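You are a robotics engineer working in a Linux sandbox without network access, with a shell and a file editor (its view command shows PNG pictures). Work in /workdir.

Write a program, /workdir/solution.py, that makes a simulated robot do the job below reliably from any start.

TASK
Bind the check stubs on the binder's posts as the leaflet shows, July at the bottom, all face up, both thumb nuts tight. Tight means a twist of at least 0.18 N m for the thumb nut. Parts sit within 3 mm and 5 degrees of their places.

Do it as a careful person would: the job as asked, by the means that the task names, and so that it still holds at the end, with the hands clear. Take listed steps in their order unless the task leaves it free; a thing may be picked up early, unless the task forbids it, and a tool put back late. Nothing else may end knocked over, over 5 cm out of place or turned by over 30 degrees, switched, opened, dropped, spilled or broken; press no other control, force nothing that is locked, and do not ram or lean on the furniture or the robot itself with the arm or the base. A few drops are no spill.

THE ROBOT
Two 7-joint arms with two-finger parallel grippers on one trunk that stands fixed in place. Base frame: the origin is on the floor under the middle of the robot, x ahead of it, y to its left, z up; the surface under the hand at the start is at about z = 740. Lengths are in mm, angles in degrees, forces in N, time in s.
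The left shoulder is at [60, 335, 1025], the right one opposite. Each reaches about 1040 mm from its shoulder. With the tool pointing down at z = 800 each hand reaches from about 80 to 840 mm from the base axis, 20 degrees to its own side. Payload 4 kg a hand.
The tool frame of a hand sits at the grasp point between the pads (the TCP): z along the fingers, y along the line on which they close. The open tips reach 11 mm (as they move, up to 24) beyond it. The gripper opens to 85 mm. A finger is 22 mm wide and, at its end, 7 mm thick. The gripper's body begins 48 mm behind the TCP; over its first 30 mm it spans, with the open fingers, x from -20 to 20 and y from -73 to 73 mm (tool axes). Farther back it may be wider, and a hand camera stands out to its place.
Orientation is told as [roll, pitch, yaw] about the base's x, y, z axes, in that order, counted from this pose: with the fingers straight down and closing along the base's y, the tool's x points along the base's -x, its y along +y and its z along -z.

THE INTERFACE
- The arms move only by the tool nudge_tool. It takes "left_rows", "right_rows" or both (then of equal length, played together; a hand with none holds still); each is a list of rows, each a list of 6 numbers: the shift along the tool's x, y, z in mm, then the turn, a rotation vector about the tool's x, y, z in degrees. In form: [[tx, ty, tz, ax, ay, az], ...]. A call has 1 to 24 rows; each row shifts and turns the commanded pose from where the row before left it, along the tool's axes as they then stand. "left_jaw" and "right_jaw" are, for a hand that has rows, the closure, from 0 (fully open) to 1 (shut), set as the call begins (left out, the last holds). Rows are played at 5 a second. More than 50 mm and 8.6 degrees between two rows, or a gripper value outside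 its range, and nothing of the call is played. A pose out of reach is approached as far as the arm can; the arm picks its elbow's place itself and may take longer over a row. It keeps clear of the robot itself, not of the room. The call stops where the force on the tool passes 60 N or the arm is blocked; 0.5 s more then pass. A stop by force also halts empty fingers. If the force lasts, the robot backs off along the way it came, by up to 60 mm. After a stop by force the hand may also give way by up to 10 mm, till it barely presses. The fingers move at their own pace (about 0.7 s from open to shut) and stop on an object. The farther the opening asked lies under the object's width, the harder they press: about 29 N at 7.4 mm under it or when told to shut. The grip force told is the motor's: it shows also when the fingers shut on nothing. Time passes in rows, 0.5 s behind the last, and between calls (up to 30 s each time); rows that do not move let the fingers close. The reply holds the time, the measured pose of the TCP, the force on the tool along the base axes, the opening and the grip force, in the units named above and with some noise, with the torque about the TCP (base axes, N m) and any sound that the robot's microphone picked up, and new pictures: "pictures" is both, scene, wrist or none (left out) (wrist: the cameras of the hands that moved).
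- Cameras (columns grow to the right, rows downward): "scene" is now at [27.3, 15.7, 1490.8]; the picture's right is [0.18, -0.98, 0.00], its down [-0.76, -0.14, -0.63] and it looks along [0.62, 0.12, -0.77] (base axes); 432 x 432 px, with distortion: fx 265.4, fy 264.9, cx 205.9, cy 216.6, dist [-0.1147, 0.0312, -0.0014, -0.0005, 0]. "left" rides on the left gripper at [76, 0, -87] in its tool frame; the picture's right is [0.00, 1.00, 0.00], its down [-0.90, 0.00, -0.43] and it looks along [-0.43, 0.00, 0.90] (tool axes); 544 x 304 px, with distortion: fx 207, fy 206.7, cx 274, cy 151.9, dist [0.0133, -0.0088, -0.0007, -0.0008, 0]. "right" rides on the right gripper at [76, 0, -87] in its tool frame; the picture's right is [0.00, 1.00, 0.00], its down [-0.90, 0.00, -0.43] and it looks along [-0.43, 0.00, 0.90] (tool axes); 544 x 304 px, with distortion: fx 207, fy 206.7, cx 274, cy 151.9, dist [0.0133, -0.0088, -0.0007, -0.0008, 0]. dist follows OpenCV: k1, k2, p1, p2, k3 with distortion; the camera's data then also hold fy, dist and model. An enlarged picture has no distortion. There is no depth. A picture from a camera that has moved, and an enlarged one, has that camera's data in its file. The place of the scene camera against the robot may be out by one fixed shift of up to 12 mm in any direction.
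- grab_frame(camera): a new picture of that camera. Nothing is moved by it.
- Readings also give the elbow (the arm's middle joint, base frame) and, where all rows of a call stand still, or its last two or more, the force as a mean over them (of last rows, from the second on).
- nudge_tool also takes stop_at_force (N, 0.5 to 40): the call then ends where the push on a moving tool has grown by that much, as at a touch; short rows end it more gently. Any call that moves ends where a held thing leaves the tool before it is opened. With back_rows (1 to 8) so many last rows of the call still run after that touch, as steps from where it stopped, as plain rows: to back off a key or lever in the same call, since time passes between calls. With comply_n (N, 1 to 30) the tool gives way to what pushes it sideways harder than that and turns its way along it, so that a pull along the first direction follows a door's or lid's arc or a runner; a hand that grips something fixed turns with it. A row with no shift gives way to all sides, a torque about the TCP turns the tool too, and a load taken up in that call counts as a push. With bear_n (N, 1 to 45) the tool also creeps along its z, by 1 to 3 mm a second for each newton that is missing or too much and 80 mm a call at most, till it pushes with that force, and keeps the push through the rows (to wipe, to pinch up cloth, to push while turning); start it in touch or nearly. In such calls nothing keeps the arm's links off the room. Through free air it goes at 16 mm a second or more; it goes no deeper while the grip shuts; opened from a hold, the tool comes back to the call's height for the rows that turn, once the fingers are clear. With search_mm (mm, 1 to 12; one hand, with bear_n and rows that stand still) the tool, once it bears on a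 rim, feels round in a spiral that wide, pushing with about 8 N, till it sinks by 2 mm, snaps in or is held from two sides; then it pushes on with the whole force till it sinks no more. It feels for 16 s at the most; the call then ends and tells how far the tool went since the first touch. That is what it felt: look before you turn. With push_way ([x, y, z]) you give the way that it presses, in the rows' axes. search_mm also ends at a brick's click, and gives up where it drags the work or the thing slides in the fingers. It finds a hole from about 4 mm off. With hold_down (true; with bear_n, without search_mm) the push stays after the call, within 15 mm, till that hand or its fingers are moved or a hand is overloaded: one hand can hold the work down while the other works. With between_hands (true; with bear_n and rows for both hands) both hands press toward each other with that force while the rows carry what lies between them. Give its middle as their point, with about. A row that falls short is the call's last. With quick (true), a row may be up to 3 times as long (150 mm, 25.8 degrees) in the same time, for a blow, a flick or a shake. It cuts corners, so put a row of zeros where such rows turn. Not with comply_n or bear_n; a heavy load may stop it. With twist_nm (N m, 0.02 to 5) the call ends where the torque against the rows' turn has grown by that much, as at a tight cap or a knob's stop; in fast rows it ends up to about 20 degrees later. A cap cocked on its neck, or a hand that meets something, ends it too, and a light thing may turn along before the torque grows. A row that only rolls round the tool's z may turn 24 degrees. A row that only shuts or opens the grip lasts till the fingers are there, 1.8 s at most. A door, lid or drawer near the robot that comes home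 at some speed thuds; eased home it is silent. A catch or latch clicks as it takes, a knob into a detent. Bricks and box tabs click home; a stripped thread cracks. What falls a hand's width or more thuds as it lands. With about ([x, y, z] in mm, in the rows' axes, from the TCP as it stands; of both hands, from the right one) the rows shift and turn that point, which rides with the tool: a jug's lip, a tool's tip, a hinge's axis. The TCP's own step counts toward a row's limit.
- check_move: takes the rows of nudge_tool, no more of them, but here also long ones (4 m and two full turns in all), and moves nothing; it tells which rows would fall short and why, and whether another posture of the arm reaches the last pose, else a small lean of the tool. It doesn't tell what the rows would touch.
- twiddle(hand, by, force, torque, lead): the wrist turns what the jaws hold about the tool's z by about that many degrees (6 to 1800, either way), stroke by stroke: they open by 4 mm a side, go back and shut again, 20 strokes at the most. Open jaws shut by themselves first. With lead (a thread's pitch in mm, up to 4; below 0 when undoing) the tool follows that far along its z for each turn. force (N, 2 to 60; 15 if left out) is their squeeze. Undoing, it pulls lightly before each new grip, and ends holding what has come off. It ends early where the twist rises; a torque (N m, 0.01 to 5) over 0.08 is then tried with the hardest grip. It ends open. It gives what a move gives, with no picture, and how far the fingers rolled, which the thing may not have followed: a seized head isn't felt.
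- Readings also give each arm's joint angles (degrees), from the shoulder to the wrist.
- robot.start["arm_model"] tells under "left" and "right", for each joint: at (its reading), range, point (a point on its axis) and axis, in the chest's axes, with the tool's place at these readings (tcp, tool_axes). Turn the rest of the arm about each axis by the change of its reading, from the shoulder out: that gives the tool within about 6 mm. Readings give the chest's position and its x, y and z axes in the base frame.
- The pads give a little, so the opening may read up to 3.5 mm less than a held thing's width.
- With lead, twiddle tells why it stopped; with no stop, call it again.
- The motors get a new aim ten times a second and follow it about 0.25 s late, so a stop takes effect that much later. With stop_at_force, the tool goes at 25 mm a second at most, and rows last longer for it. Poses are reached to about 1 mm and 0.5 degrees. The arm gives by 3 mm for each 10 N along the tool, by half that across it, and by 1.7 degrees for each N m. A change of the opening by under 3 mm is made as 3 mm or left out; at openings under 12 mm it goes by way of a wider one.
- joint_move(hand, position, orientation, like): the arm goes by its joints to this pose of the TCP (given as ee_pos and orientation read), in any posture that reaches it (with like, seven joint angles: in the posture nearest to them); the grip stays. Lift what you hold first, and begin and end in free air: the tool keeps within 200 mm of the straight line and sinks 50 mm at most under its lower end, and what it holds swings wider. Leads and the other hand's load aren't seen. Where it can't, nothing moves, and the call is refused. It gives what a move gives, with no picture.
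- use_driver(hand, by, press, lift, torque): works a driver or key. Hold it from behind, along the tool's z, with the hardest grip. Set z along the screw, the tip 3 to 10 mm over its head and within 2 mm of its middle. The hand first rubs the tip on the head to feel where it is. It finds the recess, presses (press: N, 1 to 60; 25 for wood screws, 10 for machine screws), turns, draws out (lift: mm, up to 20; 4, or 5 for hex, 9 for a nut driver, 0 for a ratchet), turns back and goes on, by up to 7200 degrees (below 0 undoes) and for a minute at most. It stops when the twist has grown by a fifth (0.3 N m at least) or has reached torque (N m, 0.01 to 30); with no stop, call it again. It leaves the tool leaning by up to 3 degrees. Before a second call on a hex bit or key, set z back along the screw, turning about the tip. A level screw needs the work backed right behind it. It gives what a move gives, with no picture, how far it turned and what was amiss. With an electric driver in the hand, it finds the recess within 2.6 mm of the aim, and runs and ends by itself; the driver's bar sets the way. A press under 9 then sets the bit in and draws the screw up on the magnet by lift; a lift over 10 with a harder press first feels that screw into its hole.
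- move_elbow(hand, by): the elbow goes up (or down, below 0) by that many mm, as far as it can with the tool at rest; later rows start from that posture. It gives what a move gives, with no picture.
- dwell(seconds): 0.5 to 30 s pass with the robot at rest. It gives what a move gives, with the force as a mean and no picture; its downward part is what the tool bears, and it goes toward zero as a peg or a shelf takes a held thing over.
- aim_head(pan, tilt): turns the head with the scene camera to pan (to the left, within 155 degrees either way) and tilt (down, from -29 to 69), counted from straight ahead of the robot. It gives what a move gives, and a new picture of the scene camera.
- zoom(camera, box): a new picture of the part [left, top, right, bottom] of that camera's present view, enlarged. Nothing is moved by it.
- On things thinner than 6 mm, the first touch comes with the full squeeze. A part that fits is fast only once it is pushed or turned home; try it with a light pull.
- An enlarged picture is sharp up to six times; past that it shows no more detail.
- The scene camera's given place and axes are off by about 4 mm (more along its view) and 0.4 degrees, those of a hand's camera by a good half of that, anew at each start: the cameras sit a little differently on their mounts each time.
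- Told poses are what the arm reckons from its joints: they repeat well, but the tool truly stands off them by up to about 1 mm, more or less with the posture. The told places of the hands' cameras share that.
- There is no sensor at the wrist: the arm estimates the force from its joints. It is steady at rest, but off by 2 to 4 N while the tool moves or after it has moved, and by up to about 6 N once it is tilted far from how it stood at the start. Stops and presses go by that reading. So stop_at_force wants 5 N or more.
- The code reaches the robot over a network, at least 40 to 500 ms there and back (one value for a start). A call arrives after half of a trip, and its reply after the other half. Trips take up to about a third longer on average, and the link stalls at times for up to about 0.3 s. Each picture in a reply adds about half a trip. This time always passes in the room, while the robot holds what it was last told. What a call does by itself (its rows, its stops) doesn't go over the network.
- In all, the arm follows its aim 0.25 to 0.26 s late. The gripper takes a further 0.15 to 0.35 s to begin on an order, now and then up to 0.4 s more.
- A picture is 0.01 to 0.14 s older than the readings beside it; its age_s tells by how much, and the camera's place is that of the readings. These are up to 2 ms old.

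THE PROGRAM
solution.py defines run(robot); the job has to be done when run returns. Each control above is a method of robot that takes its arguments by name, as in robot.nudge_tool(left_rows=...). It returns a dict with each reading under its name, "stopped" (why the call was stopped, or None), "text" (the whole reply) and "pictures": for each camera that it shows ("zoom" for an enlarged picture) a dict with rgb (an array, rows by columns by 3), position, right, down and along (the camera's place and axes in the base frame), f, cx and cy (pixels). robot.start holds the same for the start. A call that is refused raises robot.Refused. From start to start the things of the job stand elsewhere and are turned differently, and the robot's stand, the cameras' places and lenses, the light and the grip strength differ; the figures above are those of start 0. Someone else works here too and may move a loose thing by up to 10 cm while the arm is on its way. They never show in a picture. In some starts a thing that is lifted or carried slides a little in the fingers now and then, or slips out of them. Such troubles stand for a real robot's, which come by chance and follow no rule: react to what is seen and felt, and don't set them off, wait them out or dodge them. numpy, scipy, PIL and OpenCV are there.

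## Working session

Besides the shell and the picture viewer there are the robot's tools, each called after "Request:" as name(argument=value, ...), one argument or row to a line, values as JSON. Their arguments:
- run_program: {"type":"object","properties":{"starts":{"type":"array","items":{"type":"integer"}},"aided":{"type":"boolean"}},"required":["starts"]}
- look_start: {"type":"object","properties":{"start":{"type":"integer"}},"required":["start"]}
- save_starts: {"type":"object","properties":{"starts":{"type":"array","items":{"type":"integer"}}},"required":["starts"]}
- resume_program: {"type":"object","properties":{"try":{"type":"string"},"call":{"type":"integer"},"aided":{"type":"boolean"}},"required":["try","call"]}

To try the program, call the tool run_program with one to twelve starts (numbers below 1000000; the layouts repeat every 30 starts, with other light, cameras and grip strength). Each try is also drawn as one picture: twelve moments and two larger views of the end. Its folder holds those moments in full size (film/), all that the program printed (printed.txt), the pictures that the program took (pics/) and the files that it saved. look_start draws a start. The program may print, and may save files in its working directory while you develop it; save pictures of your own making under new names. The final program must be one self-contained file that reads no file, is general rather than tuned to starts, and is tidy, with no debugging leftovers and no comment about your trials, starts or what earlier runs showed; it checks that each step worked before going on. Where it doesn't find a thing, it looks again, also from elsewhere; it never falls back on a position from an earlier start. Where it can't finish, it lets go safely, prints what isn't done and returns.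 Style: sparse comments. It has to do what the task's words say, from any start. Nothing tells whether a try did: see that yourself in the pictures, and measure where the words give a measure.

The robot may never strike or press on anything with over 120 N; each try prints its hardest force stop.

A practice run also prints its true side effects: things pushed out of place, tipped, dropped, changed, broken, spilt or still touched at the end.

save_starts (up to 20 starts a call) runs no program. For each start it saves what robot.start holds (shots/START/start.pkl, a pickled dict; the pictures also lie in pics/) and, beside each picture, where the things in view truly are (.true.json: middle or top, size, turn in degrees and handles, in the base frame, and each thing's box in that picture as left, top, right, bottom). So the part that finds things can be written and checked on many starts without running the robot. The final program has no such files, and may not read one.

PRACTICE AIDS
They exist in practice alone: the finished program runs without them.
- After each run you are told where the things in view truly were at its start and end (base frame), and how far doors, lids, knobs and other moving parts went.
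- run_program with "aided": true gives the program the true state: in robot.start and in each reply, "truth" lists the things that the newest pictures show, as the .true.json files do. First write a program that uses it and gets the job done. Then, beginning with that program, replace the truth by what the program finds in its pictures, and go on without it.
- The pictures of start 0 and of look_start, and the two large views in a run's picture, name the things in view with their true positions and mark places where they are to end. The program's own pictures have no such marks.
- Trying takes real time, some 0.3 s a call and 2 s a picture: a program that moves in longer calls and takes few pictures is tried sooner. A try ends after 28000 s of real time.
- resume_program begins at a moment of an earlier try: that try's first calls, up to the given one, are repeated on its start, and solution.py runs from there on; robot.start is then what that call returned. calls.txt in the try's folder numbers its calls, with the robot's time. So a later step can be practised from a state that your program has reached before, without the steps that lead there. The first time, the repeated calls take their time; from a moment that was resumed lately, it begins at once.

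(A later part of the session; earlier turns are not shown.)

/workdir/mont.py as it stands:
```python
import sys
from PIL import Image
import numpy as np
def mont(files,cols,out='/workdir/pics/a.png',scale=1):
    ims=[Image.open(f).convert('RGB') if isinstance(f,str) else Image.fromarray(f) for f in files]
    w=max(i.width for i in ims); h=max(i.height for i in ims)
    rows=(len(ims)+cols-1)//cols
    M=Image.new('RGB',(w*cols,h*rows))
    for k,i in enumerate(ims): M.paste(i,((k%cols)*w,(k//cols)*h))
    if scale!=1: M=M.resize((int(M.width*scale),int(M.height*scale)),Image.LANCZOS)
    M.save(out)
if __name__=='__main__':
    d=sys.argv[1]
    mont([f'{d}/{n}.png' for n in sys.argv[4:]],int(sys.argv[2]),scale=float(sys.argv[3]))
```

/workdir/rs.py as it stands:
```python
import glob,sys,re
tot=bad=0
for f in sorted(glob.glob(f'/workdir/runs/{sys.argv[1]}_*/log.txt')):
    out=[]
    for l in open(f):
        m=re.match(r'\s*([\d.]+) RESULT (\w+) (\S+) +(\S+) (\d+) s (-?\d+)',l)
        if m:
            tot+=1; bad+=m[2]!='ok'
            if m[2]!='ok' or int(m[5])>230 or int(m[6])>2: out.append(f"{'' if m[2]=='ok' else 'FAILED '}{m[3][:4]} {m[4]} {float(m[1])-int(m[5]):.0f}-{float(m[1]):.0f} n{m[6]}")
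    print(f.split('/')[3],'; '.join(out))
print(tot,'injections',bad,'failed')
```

Request:
run_program(
  starts=[320,322,324,325,327,329,333,336,339,344],
  aided=true,
)

```text
start 320: the program ran to its end; ended at 680 s after 377 calls; force stops 0; side effects: none; picture: runs/057_start320/film.png
truly, at the start (base frame, mm): binder back middle [524.0, 24.0, 790.0], turned -7.0 degrees; july stub bundle middle [524.0, -314.0, 757.0], turned -85.0 degrees; august stub bundle middle [445.0, 421.0, 757.0], turned -97.0 degrees; september stub bundle middle [425.0, -164.0, 757.0], turned -89.0 degrees; third quarter divider middle [517.0, 251.0, 753.0], turned -94.0 degrees; october stub bundle middle [537.0, 410.0, 757.0], turned -96.0 degrees; november stub bundle middle [432.0, -318.0, 757.0], turned -88.0 degrees; december stub bundle middle [426.0, 268.0, 757.0], turned -100.0 degrees; fourth quarter divider middle [518.0, -166.0, 753.0], turned -85.0 degrees; binder cover middle [628.0, 398.0, 754.0], turned -97.0 degrees; post washer middle [631.0, 310.0, 747.0], turned -111.0 degrees; post washer middle [650.0, 249.0, 747.0], turned 160.0 degrees; thumb nut middle [611.0, -124.0, 751.0], turned 142.0 degrees; thumb nut middle [612.0, -228.0, 751.0], turned 108.0 degrees; left stub tray middle [527.0, 330.0, 746.0], turned -97.0 degrees; right stub tray middle [521.0, -240.0, 746.0], turned -87.0 degrees
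truly, at the end (base frame, mm): binder back middle [524.0, 24.0, 790.0], turned -7.0 degrees; july stub bundle middle [523.0, 24.0, 753.0], turned -7.0 degrees; august stub bundle middle [524.0, 23.0, 764.0], turned -7.0 degrees; september stub bundle middle [495.0, -68.0, 753.0], turned 3.0 degrees; third quarter divider middle [517.0, 251.0, 753.0], turned -94.0 degrees; october stub bundle middle [537.0, 410.0, 757.0], turned -96.0 degrees; november stub bundle middle [432.0, -318.0, 757.0], turned -88.0 degrees; december stub bundle middle [426.0, 268.0, 757.0], turned -100.0 degrees; fourth quarter divider middle [528.0, -50.0, 769.0], turned 88.0 degrees; binder cover middle [628.0, 398.0, 754.0], turned -97.0 degrees; post washer middle [650.0, 249.0, 747.0], turned 160.0 degrees; thumb nut middle [611.0, -124.0, 751.0], turned 142.0 degrees; thumb nut middle [612.0, -228.0, 751.0], turned 108.0 degrees; left stub tray middle [527.0, 330.0, 746.0], turned -97.0 degrees; right stub tray middle [521.0, -240.0, 746.0], turned -87.0 degrees
GAVE UP September stubs the September stubs is not to be seen

start 322: the program ran to its end; ended at 1208 s after 736 calls; force stops 0; side effects: stub aug was dropped, not set down; stub oct was dropped, not set down; stub jul was dropped, not set down; stub nov was dropped, not set down; picture: runs/057_start322/film.png
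truly, at the start (base frame, mm): binder back middle [485.0, -91.0, 790.0], turned -86.0 degrees; july stub bundle middle [457.0, -431.0, 757.0], turned -93.0 degrees; august stub bundle middle [363.0, 261.0, 757.0], turned -95.0 degrees; september stub bundle middle [377.0, -270.0, 757.0], turned -97.0 degrees; third quarter divider middle [440.0, 94.0, 753.0], turned -92.0 degrees; october stub bundle middle [455.0, 253.0, 757.0], turned -94.0 degrees; november stub bundle middle [365.0, -423.0, 757.0], turned -96.0 degrees; december stub bundle middle [349.0, 108.0, 757.0], turned -98.0 degrees; fourth quarter divider middle [469.0, -283.0, 753.0], turned -93.0 degrees; binder cover middle [547.0, 244.0, 754.0], turned -95.0 degrees; post washer middle [637.0, 139.0, 743.0], turned -92.0 degrees; post washer middle [683.0, 191.0, 743.0], turned 45.0 degrees; thumb nut middle [595.0, -364.0, 751.0], turned -155.0 degrees; thumb nut middle [523.0, -486.0, 751.0], turned 116.0 degrees; right stub tray middle [463.0, -357.0, 746.0], turned -95.0 degrees; left stub tray middle [448.0, 173.0, 746.0], turned -95.0 degrees
truly, at the end (base frame, mm): binder back middle [485.0, -91.0, 790.0], turned -86.0 degrees; july stub bundle middle [485.0, -91.0, 753.0], turned -86.0 degrees; august stub bundle middle [484.0, -92.0, 764.0], turned -86.0 degrees; september stub bundle middle [485.0, -91.0, 775.0], turned -86.0 degrees; third quarter divider middle [486.0, -97.0, 782.0], turned -86.0 degrees; october stub bundle middle [484.0, -92.0, 788.0], turned -86.0 degrees; november stub bundle middle [484.0, -92.0, 799.0], turned -86.0 degrees; december stub bundle middle [485.0, -91.0, 810.0], turned -86.0 degrees; fourth quarter divider middle [443.0, -162.0, 766.0], turned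 -31.0 degrees; binder cover middle [547.0, 244.0, 754.0], turned -95.0 degrees; post washer middle [637.0, 139.0, 743.0], turned -92.0 degrees; post washer middle [683.0, 191.0, 743.0], turned 45.0 degrees; thumb nut middle [595.0, -364.0, 751.0], turned -155.0 degrees; thumb nut middle [523.0, -486.0, 751.0], turned 116.0 degrees; right stub tray middle [463.0, -357.0, 746.0], turned -95.0 degrees; left stub tray middle [448.0, 173.0, 746.0], turned -95.0 degrees
GAVE UP fourth quarter divider the fourth quarter divider is not to be seen

start 324: the program ran to its end; ended at 1082 s after 695 calls; force stops 0; side effects: stub aug was dropped, not set down; stub oct was dropped, not set down; stub jul was dropped, not set down; picture: runs/057_start324/film.png
truly, at the start (base frame, mm): binder back middle [420.0, -33.0, 790.0], turned -94.0 degrees; july stub bundle middle [420.0, -394.0, 757.0], turned -88.0 degrees; august stub bundle middle [328.0, 300.0, 757.0], turned -90.0 degrees; september stub bundle middle [328.0, -240.0, 757.0], turned -92.0 degrees; third quarter divider middle [420.0, 140.0, 753.0], turned -87.0 degrees; october stub bundle middle [420.0, 300.0, 757.0], turned -89.0 degrees; november stub bundle middle [328.0, -394.0, 757.0], turned -91.0 degrees; december stub bundle middle [328.0, 146.0, 757.0], turned -93.0 degrees; fourth quarter divider middle [420.0, -246.0, 753.0], turned -88.0 degrees; binder cover middle [512.0, 300.0, 754.0], turned -90.0 degrees; post washer middle [555.0, 198.0, 747.0], turned 94.0 degrees; post washer middle [623.0, 208.0, 743.0], turned 103.0 degrees; thumb nut middle [596.0, -269.0, 747.0], turned 71.0 degrees; thumb nut middle [496.0, -375.0, 751.0], turned 148.0 degrees; right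 stub tray middle [420.0, -320.0, 746.0], turned -90.0 degrees; left stub tray middle [420.0, 220.0, 746.0], turned -90.0 degrees
truly, at the end (base frame, mm): binder back middle [421.0, -34.0, 790.0], turned -94.0 degrees; july stub bundle middle [421.0, -34.0, 753.0], turned -94.0 degrees; august stub bundle middle [421.0, -34.0, 764.0], turned -94.0 degrees; october stub bundle middle [420.0, -34.0, 788.0], turned -94.0 degrees; november stub bundle middle [420.0, -34.0, 799.0], turned -94.0 degrees; december stub bundle middle [398.0, -79.0, 810.0], turned -95.0 degrees; fourth quarter divider middle [424.0, -245.0, 753.0], turned -85.0 degrees; binder cover middle [512.0, 300.0, 754.0], turned -90.0 degrees; post washer middle [555.0, 198.0, 747.0], turned 94.0 degrees; post washer middle [623.0, 208.0, 743.0], turned 103.0 degrees; thumb nut middle [596.0, -269.0, 747.0], turned 71.0 degrees; thumb nut middle [496.0, -375.0, 751.0], turned 148.0 degrees; right stub tray middle [420.0, -320.0, 746.0], turned -90.0 degrees; left stub tray middle [420.0, 220.0, 746.0], turned -90.0 degrees
GAVE UP December stubs the December stubs is not to be seen

start 325: the program ran to its end; ended at 3277 s after 1578 calls; force stops 0; side effects: none; picture: runs/057_start325/film.png
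truly, at the start (base frame, mm): binder back middle [581.0, -27.0, 790.0], turned -135.0 degrees; july stub bundle middle [570.0, -358.0, 757.0], turned -86.0 degrees; august stub bundle middle [479.0, 318.0, 757.0], turned -92.0 degrees; september stub bundle middle [472.0, -208.0, 757.0], turned -90.0 degrees; third quarter divider middle [566.0, 155.0, 753.0], turned -89.0 degrees; october stub bundle middle [571.0, 315.0, 757.0], turned -91.0 degrees; november stub bundle middle [478.0, -361.0, 757.0], turned -89.0 degrees; december stub bundle middle [474.0, 164.0, 757.0], turned -95.0 degrees; fourth quarter divider middle [565.0, -210.0, 753.0], turned -86.0 degrees; binder cover middle [663.0, 312.0, 754.0], turned -92.0 degrees; post washer middle [654.0, 235.0, 747.0], turned 69.0 degrees; post washer middle [729.0, 175.0, 743.0], turned -96.0 degrees; thumb nut middle [690.0, -181.0, 751.0], turned -55.0 degrees; thumb nut middle [649.0, -340.0, 751.0], turned 158.0 degrees; right stub tray middle [567.0, -284.0, 746.0], turned -88.0 degrees; left stub tray middle [568.0, 235.0, 746.0], turned -92.0 degrees
truly, at the end (base frame, mm): binder back middle [585.0, -29.0, 790.0], turned -139.0 degrees; july stub bundle middle [586.0, -28.0, 753.0], turned -140.0 degrees; august stub bundle middle [586.0, -28.0, 764.0], turned -140.0 degrees; september stub bundle middle [586.0, -28.0, 775.0], turned -139.0 degrees; third quarter divider middle [580.0, -33.0, 782.0], turned -138.0 degrees; october stub bundle middle [585.0, -29.0, 788.0], turned -138.0 degrees; november stub bundle middle [586.0, -29.0, 799.0], turned -138.0 degrees; december stub bundle middle [586.0, -29.0, 810.0], turned -138.0 degrees; fourth quarter divider middle [581.0, -33.0, 817.0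], turned -139.0 degrees; binder cover middle [687.0, 145.0, 742.0], turned -172.0 degrees; thumb nut middle [690.0, -181.0, 751.0], turned -55.0 degrees; thumb nut middle [649.0, -340.0, 751.0], turned 158.0 degrees; left stub tray middle [563.0, 318.0, 746.0], turned -82.0 degrees; right stub tray middle [567.0, -284.0, 746.0], turned -88.0 degrees
GAVE UP cover too many tries

start 327: the program ran to its end; ended at 2124 s after 1365 calls; force stops 0; side effects: stub dec was dropped, not set down; stub aug was dropped, not set down; stub sep was dropped, not set down; picture: runs/057_start327/film.png
truly, at the start (base frame, mm): binder back middle [493.0, 54.0, 790.0], turned 147.0 degrees; july stub bundle middle [477.0, -295.0, 757.0], turned -82.0 degrees; august stub bundle middle [381.0, 385.0, 757.0], turned -87.0 degrees; september stub bundle middle [369.0, -152.0, 757.0], turned -86.0 degrees; third quarter divider middle [481.0, 229.0, 753.0], turned -84.0 degrees; october stub bundle middle [473.0, 389.0, 757.0], turned -86.0 degrees; november stub bundle middle [386.0, -305.0, 757.0], turned -85.0 degrees; december stub bundle middle [389.0, 231.0, 757.0], turned -90.0 degrees; fourth quarter divider middle [461.0, -148.0, 753.0], turned -82.0 degrees; binder cover middle [565.0, 393.0, 754.0], turned -87.0 degrees; post washer middle [600.0, 310.0, 747.0], turned 174.0 degrees; post washer middle [615.0, 258.0, 747.0], turned 165.0 degrees; thumb nut middle [559.0, -167.0, 751.0], turned -73.0 degrees; thumb nut middle [579.0, -230.0, 751.0], turned 123.0 degrees; right stub tray middle [469.0, -222.0, 746.0], turned -84.0 degrees; left stub tray middle [477.0, 309.0, 746.0], turned -87.0 degrees
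truly, at the end (base frame, mm): binder back middle [495.0, 55.0, 790.0], turned 150.0 degrees; july stub bundle middle [495.0, 55.0, 753.0], turned 151.0 degrees; august stub bundle middle [495.0, 55.0, 764.0], turned 151.0 degrees; september stub bundle middle [495.0, 55.0, 775.0], turned 151.0 degrees; third quarter divider middle [490.0, 58.0, 782.0], turned 151.0 degrees; october stub bundle middle [496.0, 55.0, 788.0], turned 150.0 degrees; november stub bundle middle [495.0, 55.0, 799.0], turned 150.0 degrees; december stub bundle middle [495.0, 56.0, 810.0], turned 150.0 degrees; fourth quarter divider middle [490.0, 59.0, 817.0], turned 150.0 degrees; binder cover middle [495.0, 55.0, 820.0], turned 150.0 degrees; post washer middle [521.0, 22.0, 825.0], turned 146.0 degrees; post washer middle [453.0, 62.0, 825.0], turned 143.0 degrees; thumb nut middle [452.0, 62.0, 840.0], turned -112.0 degrees; thumb nut middle [521.0, 21.0, 840.0], turned 150.0 degrees; left stub tray middle [477.0, 309.0, 746.0], turned -87.0 degrees; right stub tray middle [479.0, -236.0, 746.0], turned -88.0 degrees

start 329: the program ran to its end; ended at 1559 s after 991 calls; force stops 0; side effects: stub aug was dropped, not set down; stub oct was dropped, not set down; stub sep was dropped, not set down; stub jul was dropped, not set down; stub nov was dropped, not set down; stub dec was dropped, not set down; picture: runs/057_start329/film.png
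truly, at the start (base frame, mm): binder back middle [551.0, -110.0, 790.0], turned 78.0 degrees; july stub bundle middle [520.0, -444.0, 757.0], turned -88.0 degrees; august stub bundle middle [426.0, 222.0, 757.0], turned -89.0 degrees; september stub bundle middle [428.0, -290.0, 757.0], turned -92.0 degrees; third quarter divider middle [521.0, 64.0, 753.0], turned -86.0 degrees; october stub bundle middle [518.0, 224.0, 757.0], turned -88.0 degrees; november stub bundle middle [428.0, -444.0, 757.0], turned -91.0 degrees; december stub bundle middle [429.0, 68.0, 757.0], turned -92.0 degrees; fourth quarter divider middle [520.0, -296.0, 753.0], turned -88.0 degrees; binder cover middle [610.0, 225.0, 754.0], turned -89.0 degrees; post washer middle [636.0, 87.0, 747.0], turned 138.0 degrees; post washer middle [824.0, 121.0, 743.0], turned 36.0 degrees; thumb nut middle [607.0, -334.0, 751.0], turned 105.0 degrees; thumb nut middle [640.0, -470.0, 751.0], turned -6.0 degrees; right stub tray middle [520.0, -370.0, 746.0], turned -90.0 degrees; left stub tray middle [519.0, 144.0, 746.0], turned -89.0 degrees
truly, at the end (base frame, mm): binder back middle [551.0, -111.0, 790.0], turned 78.0 degrees; july stub bundle middle [551.0, -111.0, 753.0], turned 78.0 degrees; august stub bundle middle [551.0, -110.0, 764.0], turned 78.0 degrees; september stub bundle middle [551.0, -111.0, 775.0], turned 78.0 degrees; october stub bundle middle [551.0, -111.0, 788.0], turned 78.0 degrees; november stub bundle middle [551.0, -111.0, 799.0], turned 78.0 degrees; december stub bundle middle [552.0, -111.0, 810.0], turned 77.0 degrees; fourth quarter divider middle [553.0, -105.0, 817.0], turned 78.0 degrees; binder cover middle [551.0, -111.0, 820.0], turned 78.0 degrees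; post washer middle [527.0, -147.0, 825.0], turned 92.0 degrees; post washer middle [545.0, -68.0, 825.0], turned -22.0 degrees; thumb nut middle [544.0, -68.0, 840.0], turned 67.0 degrees; thumb nut middle [527.0, -146.0, 840.0], turned 24.0 degrees; right stub tray middle [520.0, -370.0, 746.0], turned -90.0 degrees

start 333: the program ran to its end; ended at 2337 s after 1423 calls; force stops 0; side effects: stub jul was dropped, not set down; stub dec was dropped, not set down; stub aug was dropped, not set down; stub sep was dropped, not set down; stub oct was dropped, not set down; picture: runs/057_start333/film.png
truly, at the start (base frame, mm): binder back middle [550.0, 42.0, 790.0], turned -162.0 degrees; july stub bundle middle [565.0, -318.0, 757.0], turned -94.0 degrees; august stub bundle middle [485.0, 392.0, 757.0], turned -89.0 degrees; september stub bundle middle [489.0, -155.0, 757.0], turned -98.0 degrees; third quarter divider middle [580.0, 234.0, 753.0], turned -86.0 degrees; october stub bundle middle [577.0, 394.0, 757.0], turned -88.0 degrees; november stub bundle middle [474.0, -308.0, 757.0], turned -97.0 degrees; december stub bundle middle [488.0, 239.0, 757.0], turned -92.0 degrees; fourth quarter divider middle [581.0, -170.0, 753.0], turned -94.0 degrees; binder cover middle [669.0, 395.0, 754.0], turned -89.0 degrees; post washer middle [713.0, 388.0, 747.0], turned -172.0 degrees; post washer middle [666.0, 182.0, 747.0], turned 2.0 degrees; thumb nut middle [679.0, -169.0, 751.0], turned -78.0 degrees; thumb nut middle [636.0, -372.0, 751.0], turned -121.0 degrees; right stub tray middle [573.0, -244.0, 746.0], turned -96.0 degrees; left stub tray middle [579.0, 314.0, 746.0], turned -89.0 degrees
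truly, at the end (base frame, mm): binder back middle [550.0, 42.0, 790.0], turned -162.0 degrees; july stub bundle middle [549.0, 41.0, 753.0], turned -162.0 degrees; august stub bundle middle [549.0, 41.0, 764.0], turned -162.0 degrees; september stub bundle middle [549.0, 41.0, 775.0], turned -163.0 degrees; third quarter divider middle [544.0, 40.0, 782.0], turned -162.0 degrees; october stub bundle middle [549.0, 42.0, 788.0], turned -163.0 degrees; november stub bundle middle [550.0, 41.0, 799.0], turned -161.0 degrees; december stub bundle middle [550.0, 41.0, 810.0], turned -162.0 degrees; fourth quarter divider middle [544.0, 39.0, 817.0], turned -162.0 degrees; binder cover middle [550.0, 42.0, 820.0], turned -162.0 degrees; post washer middle [592.0, 39.0, 825.0], turned 157.0 degrees; post washer middle [516.0, 14.0, 825.0], turned 130.0 degrees; thumb nut middle [517.0, 14.0, 840.0], turned 44.0 degrees; thumb nut middle [593.0, 39.0, 840.0], turned -84.0 degrees; right stub tray middle [522.0, -295.0, 746.0], turned -87.0 degrees; left stub tray middle [579.0, 313.0, 746.0], turned -89.0 degrees

start 336: the program ran to its end; ended at 1905 s after 1080 calls; force stops 0; side effects: stub aug was dropped, not set down; stub nov was dropped, not set down; stub sep was dropped, not set down; picture: runs/057_start336/film.png
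truly, at the start (base frame, mm): binder back middle [445.0, -84.0, 790.0], turned 32.0 degrees; july stub bundle middle [401.0, -448.0, 757.0], turned -84.0 degrees; august stub bundle middle [328.0, 250.0, 757.0], turned -90.0 degrees; september stub bundle middle [299.0, -300.0, 757.0], turned -88.0 degrees; third quarter divider middle [420.0, 90.0, 753.0], turned -87.0 degrees; october stub bundle middle [420.0, 250.0, 757.0], turned -89.0 degrees; november stub bundle middle [309.0, -453.0, 757.0], turned -87.0 degrees; december stub bundle middle [328.0, 96.0, 757.0], turned -93.0 degrees; fourth quarter divider middle [392.0, -300.0, 753.0], turned -84.0 degrees; binder cover middle [512.0, 250.0, 754.0], turned -90.0 degrees; post washer middle [590.0, 153.0, 743.0], turned -14.0 degrees; post washer middle [622.0, 229.0, 743.0], turned 52.0 degrees; thumb nut middle [596.0, -327.0, 747.0], turned -158.0 degrees; thumb nut middle [460.0, -439.0, 751.0], turned -131.0 degrees; right stub tray middle [396.0, -374.0, 746.0], turned -86.0 degrees; left stub tray middle [420.0, 170.0, 746.0], turned -90.0 degrees
truly, at the end (base frame, mm): binder back middle [444.0, -83.0, 790.0], turned 32.0 degrees; july stub bundle middle [444.0, -83.0, 753.0], turned 32.0 degrees; august stub bundle middle [444.0, -83.0, 764.0], turned 32.0 degrees; september stub bundle middle [445.0, -83.0, 775.0], turned 32.0 degrees; third quarter divider middle [449.0, -80.0, 782.0], turned 31.0 degrees; october stub bundle middle [444.0, -83.0, 788.0], turned 31.0 degrees; november stub bundle middle [444.0, -84.0, 799.0], turned 32.0 degrees; december stub bundle middle [444.0, -83.0, 810.0], turned 32.0 degrees; fourth quarter divider middle [449.0, -80.0, 817.0], turned 31.0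 degrees; binder cover middle [444.0, -83.0, 820.0], turned 32.0 degrees; post washer middle [470.0, -48.0, 825.0], turned -60.0 degrees; post washer middle [402.0, -90.0, 825.0], turned 9.0 degrees; thumb nut middle [470.0, -48.0, 840.0], turned -137.0 degrees; thumb nut middle [402.0, -90.0, 840.0], turned -97.0 degrees; right stub tray middle [396.0, -374.0, 746.0], turned -87.0 degrees; left stub tray middle [420.0, 170.0, 746.0], turned -90.0 degrees

start 339: the program ran to its end; ended at 435 s after 314 calls; force stops 0; side effects: none; picture: runs/057_start339/film.png
truly, at the start (base frame, mm): binder back middle [479.0, 57.0, 790.0], turned 141.0 degrees; july stub bundle middle [459.0, -325.0, 757.0], turned -94.0 degrees; august stub bundle middle [369.0, 407.0, 757.0], turned -93.0 degrees; september stub bundle middle [384.0, -162.0, 757.0], turned -98.0 degrees; third quarter divider middle [454.0, 243.0, 753.0], turned -90.0 degrees; october stub bundle middle [461.0, 403.0, 757.0], turned -92.0 degrees; november stub bundle middle [368.0, -315.0, 757.0], turned -97.0 degrees; december stub bundle middle [363.0, 253.0, 757.0], turned -96.0 degrees; fourth quarter divider middle [475.0, -177.0, 753.0], turned -94.0 degrees; binder cover middle [553.0, 399.0, 754.0], turned -93.0 degrees; post washer middle [763.0, 290.0, 743.0], turned -108.0 degrees; post washer middle [644.0, 231.0, 743.0], turned 102.0 degrees; thumb nut middle [592.0, -162.0, 751.0], turned 20.0 degrees; thumb nut middle [561.0, -245.0, 751.0], turned -73.0 degrees; right stub tray middle [467.0, -251.0, 746.0], turned -96.0 degrees; left stub tray middle [458.0, 323.0, 746.0], turned -93.0 degrees
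truly, at the end (base frame, mm): binder back middle [480.0, 57.0, 790.0], turned 141.0 degrees; july stub bundle middle [492.0, 108.0, 755.0], turned 141.0 degrees; august stub bundle middle [369.0, 407.0, 757.0], turned -93.0 degrees; september stub bundle middle [384.0, -162.0, 757.0], turned -98.0 degrees; third quarter divider middle [506.0, 132.0, 762.0], turned 127.0 degrees; october stub bundle middle [461.0, 403.0, 757.0], turned -92.0 degrees; november stub bundle middle [368.0, -315.0, 757.0], turned -97.0 degrees; december stub bundle middle [363.0, 253.0, 757.0], turned -96.0 degrees; fourth quarter divider middle [475.0, -177.0, 753.0], turned -94.0 degrees; binder cover middle [553.0, 399.0, 754.0], turned -93.0 degrees; post washer middle [644.0, 231.0, 743.0], turned 102.0 degrees; thumb nut middle [592.0, -162.0, 751.0], turned 20.0 degrees; thumb nut middle [561.0, -245.0, 751.0], turned -73.0 degrees; left stub tray middle [458.0, 323.0, 746.0], turned -93.0 degrees; right stub tray middle [467.0, -251.0, 746.0], turned -96.0 degrees
GAVE UP July stubs the July stubs is not to be seen

start 344: the program ran to its end; ended at 2634 s after 1385 calls; force stops 0; side effects: stub dec was dropped, not set down; stub jul was dropped, not set down; stub nov was dropped, not set down; picture: runs/057_start344/film.png
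truly, at the start (base frame, mm): binder back middle [551.0, 65.0, 790.0], turned 5.0 degrees; july stub bundle middle [567.0, -287.0, 757.0], turned -93.0 degrees; august stub bundle middle [478.0, 400.0, 757.0], turned -90.0 degrees; september stub bundle middle [489.0, -125.0, 757.0], turned -97.0 degrees; third quarter divider middle [570.0, 240.0, 753.0], turned -87.0 degrees; october stub bundle middle [570.0, 400.0, 757.0], turned -89.0 degrees; november stub bundle middle [476.0, -279.0, 757.0], turned -96.0 degrees; december stub bundle middle [478.0, 246.0, 757.0], turned -93.0 degrees; fourth quarter divider middle [580.0, -139.0, 753.0], turned -93.0 degrees; binder cover middle [662.0, 400.0, 754.0], turned -90.0 degrees; post washer middle [733.0, 379.0, 743.0], turned -82.0 degrees; post washer middle [645.0, 198.0, 747.0], turned -164.0 degrees; thumb nut middle [698.0, -125.0, 751.0], turned 19.0 degrees; thumb nut middle [647.0, -253.0, 751.0], turned 141.0 degrees; right stub tray middle [574.0, -213.0, 746.0], turned -95.0 degrees; left stub tray middle [570.0, 320.0, 746.0], turned -90.0 degrees
truly, at the end (base frame, mm): binder back middle [551.0, 66.0, 790.0], turned 6.0 degrees; july stub bundle middle [551.0, 66.0, 753.0], turned 6.0 degrees; august stub bundle middle [551.0, 66.0, 764.0], turned 6.0 degrees; september stub bundle middle [551.0, 66.0, 775.0], turned 6.0 degrees; third quarter divider middle [558.0, 67.0, 782.0], turned 6.0 degrees; october stub bundle middle [552.0, 66.0, 788.0], turned 6.0 degrees; november stub bundle middle [551.0, 66.0, 799.0], turned 6.0 degrees; december stub bundle middle [550.0, 66.0, 810.0], turned 6.0 degrees; fourth quarter divider middle [556.0, 67.0, 817.0], turned 6.0 degrees; binder cover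 middle [550.0, 65.0, 820.0], turned 6.0 degrees; post washer middle [509.0, 78.0, 825.0], turned -112.0 degrees; post washer middle [589.0, 86.0, 825.0], turned 153.0 degrees; thumb nut middle [510.0, 78.0, 840.0], turned 47.0 degrees; thumb nut middle [589.0, 86.0, 840.0], turned -35.0 degrees; left stub tray middle [570.0, 320.0, 746.0], turned -90.0 degrees; right stub tray middle [574.0, -212.0, 746.0], turned -95.0 degrees
```

```bash
cd /workdir; python3 rs.py 057; cat sh.py m.py; cat runs/057_start339/log.txt | cut -c1-220 | tail -70
```

```text
057_start320 FAILED Sept way 272-676 n2
057_start322 FAILED four near 880-1204 n2
057_start324 thir beside 380-608 n3; FAILED Dece near 885-1078 n2
057_start325 thir near 426-1460 n15; four beside 2019-2269 n3; FAILED cove sight 2293-3271 n25
057_start327 four way 1037-1572 n13
057_start329 
057_start333 thir near 414-904 n17; Octo way 927-1062 n3; Nove late 1092-1352 n5
057_start336 Augu late 194-426 n1; thir sight 568-802 n5
057_start339 
057_start344 Octo sight 903-1361 n7; four near 1769-2056 n4
83 injections 4 failed
import sys,re,glob
d=f'/workdir/runs/{sys.argv[1]}'; t0,t1=float(sys.argv[2]),float(sys.argv[3]); t=0; out=[]
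for l in open(d+'/log.txt'):
    m=re.match(r'\s*([\d.]+) (\S+) ?(.*)',l)
    if not m: continue
    if float(m[1])>0: t=float(m[1])
    if not t0<=t<=t1: continue
    k,r=m[2],m[3]; v=re.search(r' v0?(\d+)',l); v=v[1] if v else ''
    nums=lambda s:[float(x) for x in re.findall(r'-?\d+\.?\d*',s)]
    g=[nums(x) for x in re.findall(r'\[([^\[\]]*)\]',r)]
    P=lambda a:' '.join('%.0f'%x for x in a)
    if k=='far' and not g: out.append('f'+v+'-')
    elif k=='survey': out.append('S'+v)
    elif k=='near': out.append(f'n{v}['+(P(g[0]) if g else '')+']')
    elif k=='down': out.append('down%.1f'%nums(r)[0])
    elif k=='shut': out.append('shut%.1f'%nums(r)[0])
    elif k=='drag': out.append(f"{'PUSH' if '10.00 ' in r.split(']')[-1] else 'RUB'}{v}[{P(g[1][:2])}]"+('' if 'True' in r else 'notclear'))
    elif k=='slid': out.append('short%.1f'%nums(r)[0]+('STOP' if 'stopped' in r else ''))
    elif k=='TROUBLE': out.append('T['+(P(g[0]) if g else '')+']\n%.0f'%t)
    elif k in('INJECT','RESULT'): out.append(k+' '+r.strip())
    elif k=='PRINT' and not re.search('blocked|no room|injected|no grip',r): out.append('"'+re.sub(r'Trying again: |the |third quarter |fourth quarter ','',r)[:40].strip()+'"')
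    elif k in('handed','set','press','low','SHORT'): out.append(k)
print(' '.join(out))
import sys,glob
from mont import mont
d=glob.glob(f'/workdir/runs/{sys.argv[1]}')[0]
fs=[glob.glob(f'{d}/v{int(n):03d}_*.jpg')[0] if n.isdigit() else f'{d}/{n}' for n in sys.argv[4:]]
mont(fs,int(sys.argv[2]),scale=float(sys.argv[3]))
   0.0 locate 1.40 [492.6 106.9 761.2 141.6 0.99] 1.00 
 243.2 far July stubs [492.6 106.9 761.2 141.6 0.99] v054
 243.2 colour [68.2 73.0 87.2] 0.71 0.05 
 246.7 survey [1 1 1 1 1 1 1 1 1] v055
   0.0 locate 0.97 [477.0 47.0 752.4 139.5 5.26] 1.00 
   0.0 locate 0.97 [477.0 47.0 752.4 139.5 5.26] 1.00 
   0.0 locate 0.97 [477.0 47.0 752.4 139.5 5.26] 1.00 
 252.0 far July stubs - v056
 265.4 survey [1 1 0 1 0 0 1 1 1] v057
   0.0 locate 1.60 [553.3 396.1 761.1 -92.1 3.63] 1.00 
 270.3 colour [64.3 33.0 36.5] 0.45 0.16 
   0.0 locate 1.11 [579.1 400.9 758.4 87.7 1.89] 1.00 
   0.0 locate 1.11 [579.1 400.9 758.4 87.7 1.89] 1.00 
   0.0 locate 1.11 [579.1 400.9 758.4 87.7 1.89] 1.00 
 270.3 far July stubs - v058
 286.0 survey [0 1 1 1 1 1 1 1 1] v059
 298.0 survey [0 0 1 1 0 1 0 1 0] v060
 309.5 survey [0 0 1 1 0 1 0 1 1] v061
 318.2 PRINT Trying again: the July stubs is not to be seen 
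 318.2 TROUBLE   TRUE [492.0 108.0 755.0 141.0 1]
 321.9 seated [1.05 1.10 0.23 0.00 0.00 0.04] 0.31 [101.7 61.3 67.8] 0.36 0.12 v062
 323.7 tip [500.6 19.1 840.0 140.9 0.00] 0.95 v063
 323.7 tip [438.5 69.5 840.0 140.9 0.00] 0.90 v064
 327.6 survey [1 1 1 3 1 2 1 3 2] v065
   0.0 locate 1.41 [492.6 107.0 760.5 141.6 1.22] 1.00 
 339.6 colour [71.1 75.9 91.1] 0.70 0.05 
   0.0 locate 1.41 [492.6 107.0 760.5 141.6 1.23] 1.00 
 339.6 far July stubs [492.6 107.0 760.5 141.6 1.23] v066
 339.6 colour [71.1 75.9 91.1] 0.70 0.05 
 343.1 survey [1 1 1 1 1 1 1 1 1] v067
   0.0 locate 0.93 [477.7 44.7 750.0 140.6 3.74] 1.00 
   0.0 locate 0.93 [477.7 44.7 750.0 140.6 3.74] 1.00 
   0.0 locate 0.93 [477.7 44.7 750.0 140.6 3.74] 1.00 
 348.5 far July stubs - v068
 361.9 survey [1 1 1 1 0 0 1 1 1] v069
   0.0 locate 1.54 [552.9 399.9 761.4 -92.6 2.26] 1.00 
 370.8 colour [106.9 61.7 67.6] 0.36 0.08 
   0.0 locate 1.54 [552.9 399.9 761.4 -92.6 2.26] 1.00 
 370.8 far July stubs [552.9 399.9 761.4 -92.6 2.26] v070
 370.8 colour [106.9 61.7 67.6] 0.36 0.08 
 384.7 survey [1 1 1 1 1 1 1 1 0] v071
   0.0 locate 1.19 [464.4 63.8 747.1 -39.3 37.1] 0.80 
   0.0 locate 1.19 [464.4 63.8 747.1 -39.3 37.1] 0.80 
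   0.0 locate 1.19 [464.4 63.8 747.1 -39.3 37.1] 0.80 
 392.0 far July stubs - v072
 405.6 survey [0 0 1 1 0 1 0 1 0] v073
 417.1 survey [0 0 1 1 0 1 0 1 1] v074
 425.9 PRINT Trying again: the July stubs is not to be seen 
 425.9 TROUBLE   TRUE [492.0 108.0 755.0 141.0 1]
 429.6 seated [0.24 0.75 0.98 0.00 0.00 0.20] 0.30 [93.1 58.1 63.5] 0.38 0.16 v075
 431.3 tip [500.5 19.3 840.0 140.9 0.00] 0.95 v076
 431.3 tip [438.4 69.8 840.0 140.9 0.00] 0.87 v077
 431.3 RESULT FAILED July s sight 355 s 6 troubles 
 431.3 GAVEUP   TRUE [492.0 108.0 755.0 141.0 1]
 431.3 PRINT Stopped: the July stubs is not to be seen 
 431.3 PRINT Not done: putting on the July stubs 
 431.3 PRINT Not done: putting on the August stubs 
 431.3 PRINT Not done: putting on the September stubs 
 431.3 PRINT Not done: putting on the third quarter divider 
 431.3 PRINT Not done: putting on the October stubs 
 431.3 PRINT Not done: putting on the November stubs 
 431.3 PRINT Not done: putting on the December stubs 
 431.3 PRINT Not done: putting on the fourth quarter divider 
 431.3 PRINT Not done: putting on the cover 
 431.3 PRINT Not done: putting on the washer 
 431.3 PRINT Not done: putting on the washer 
 431.3 PRINT Not done: putting on the thumb nut 
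 431.3 PRINT Not done: putting on the thumb nut 
 431.3 PRINT Not done: tightening a thumb nut 
 431.3 PRINT Not done: tightening a thumb nut 
```

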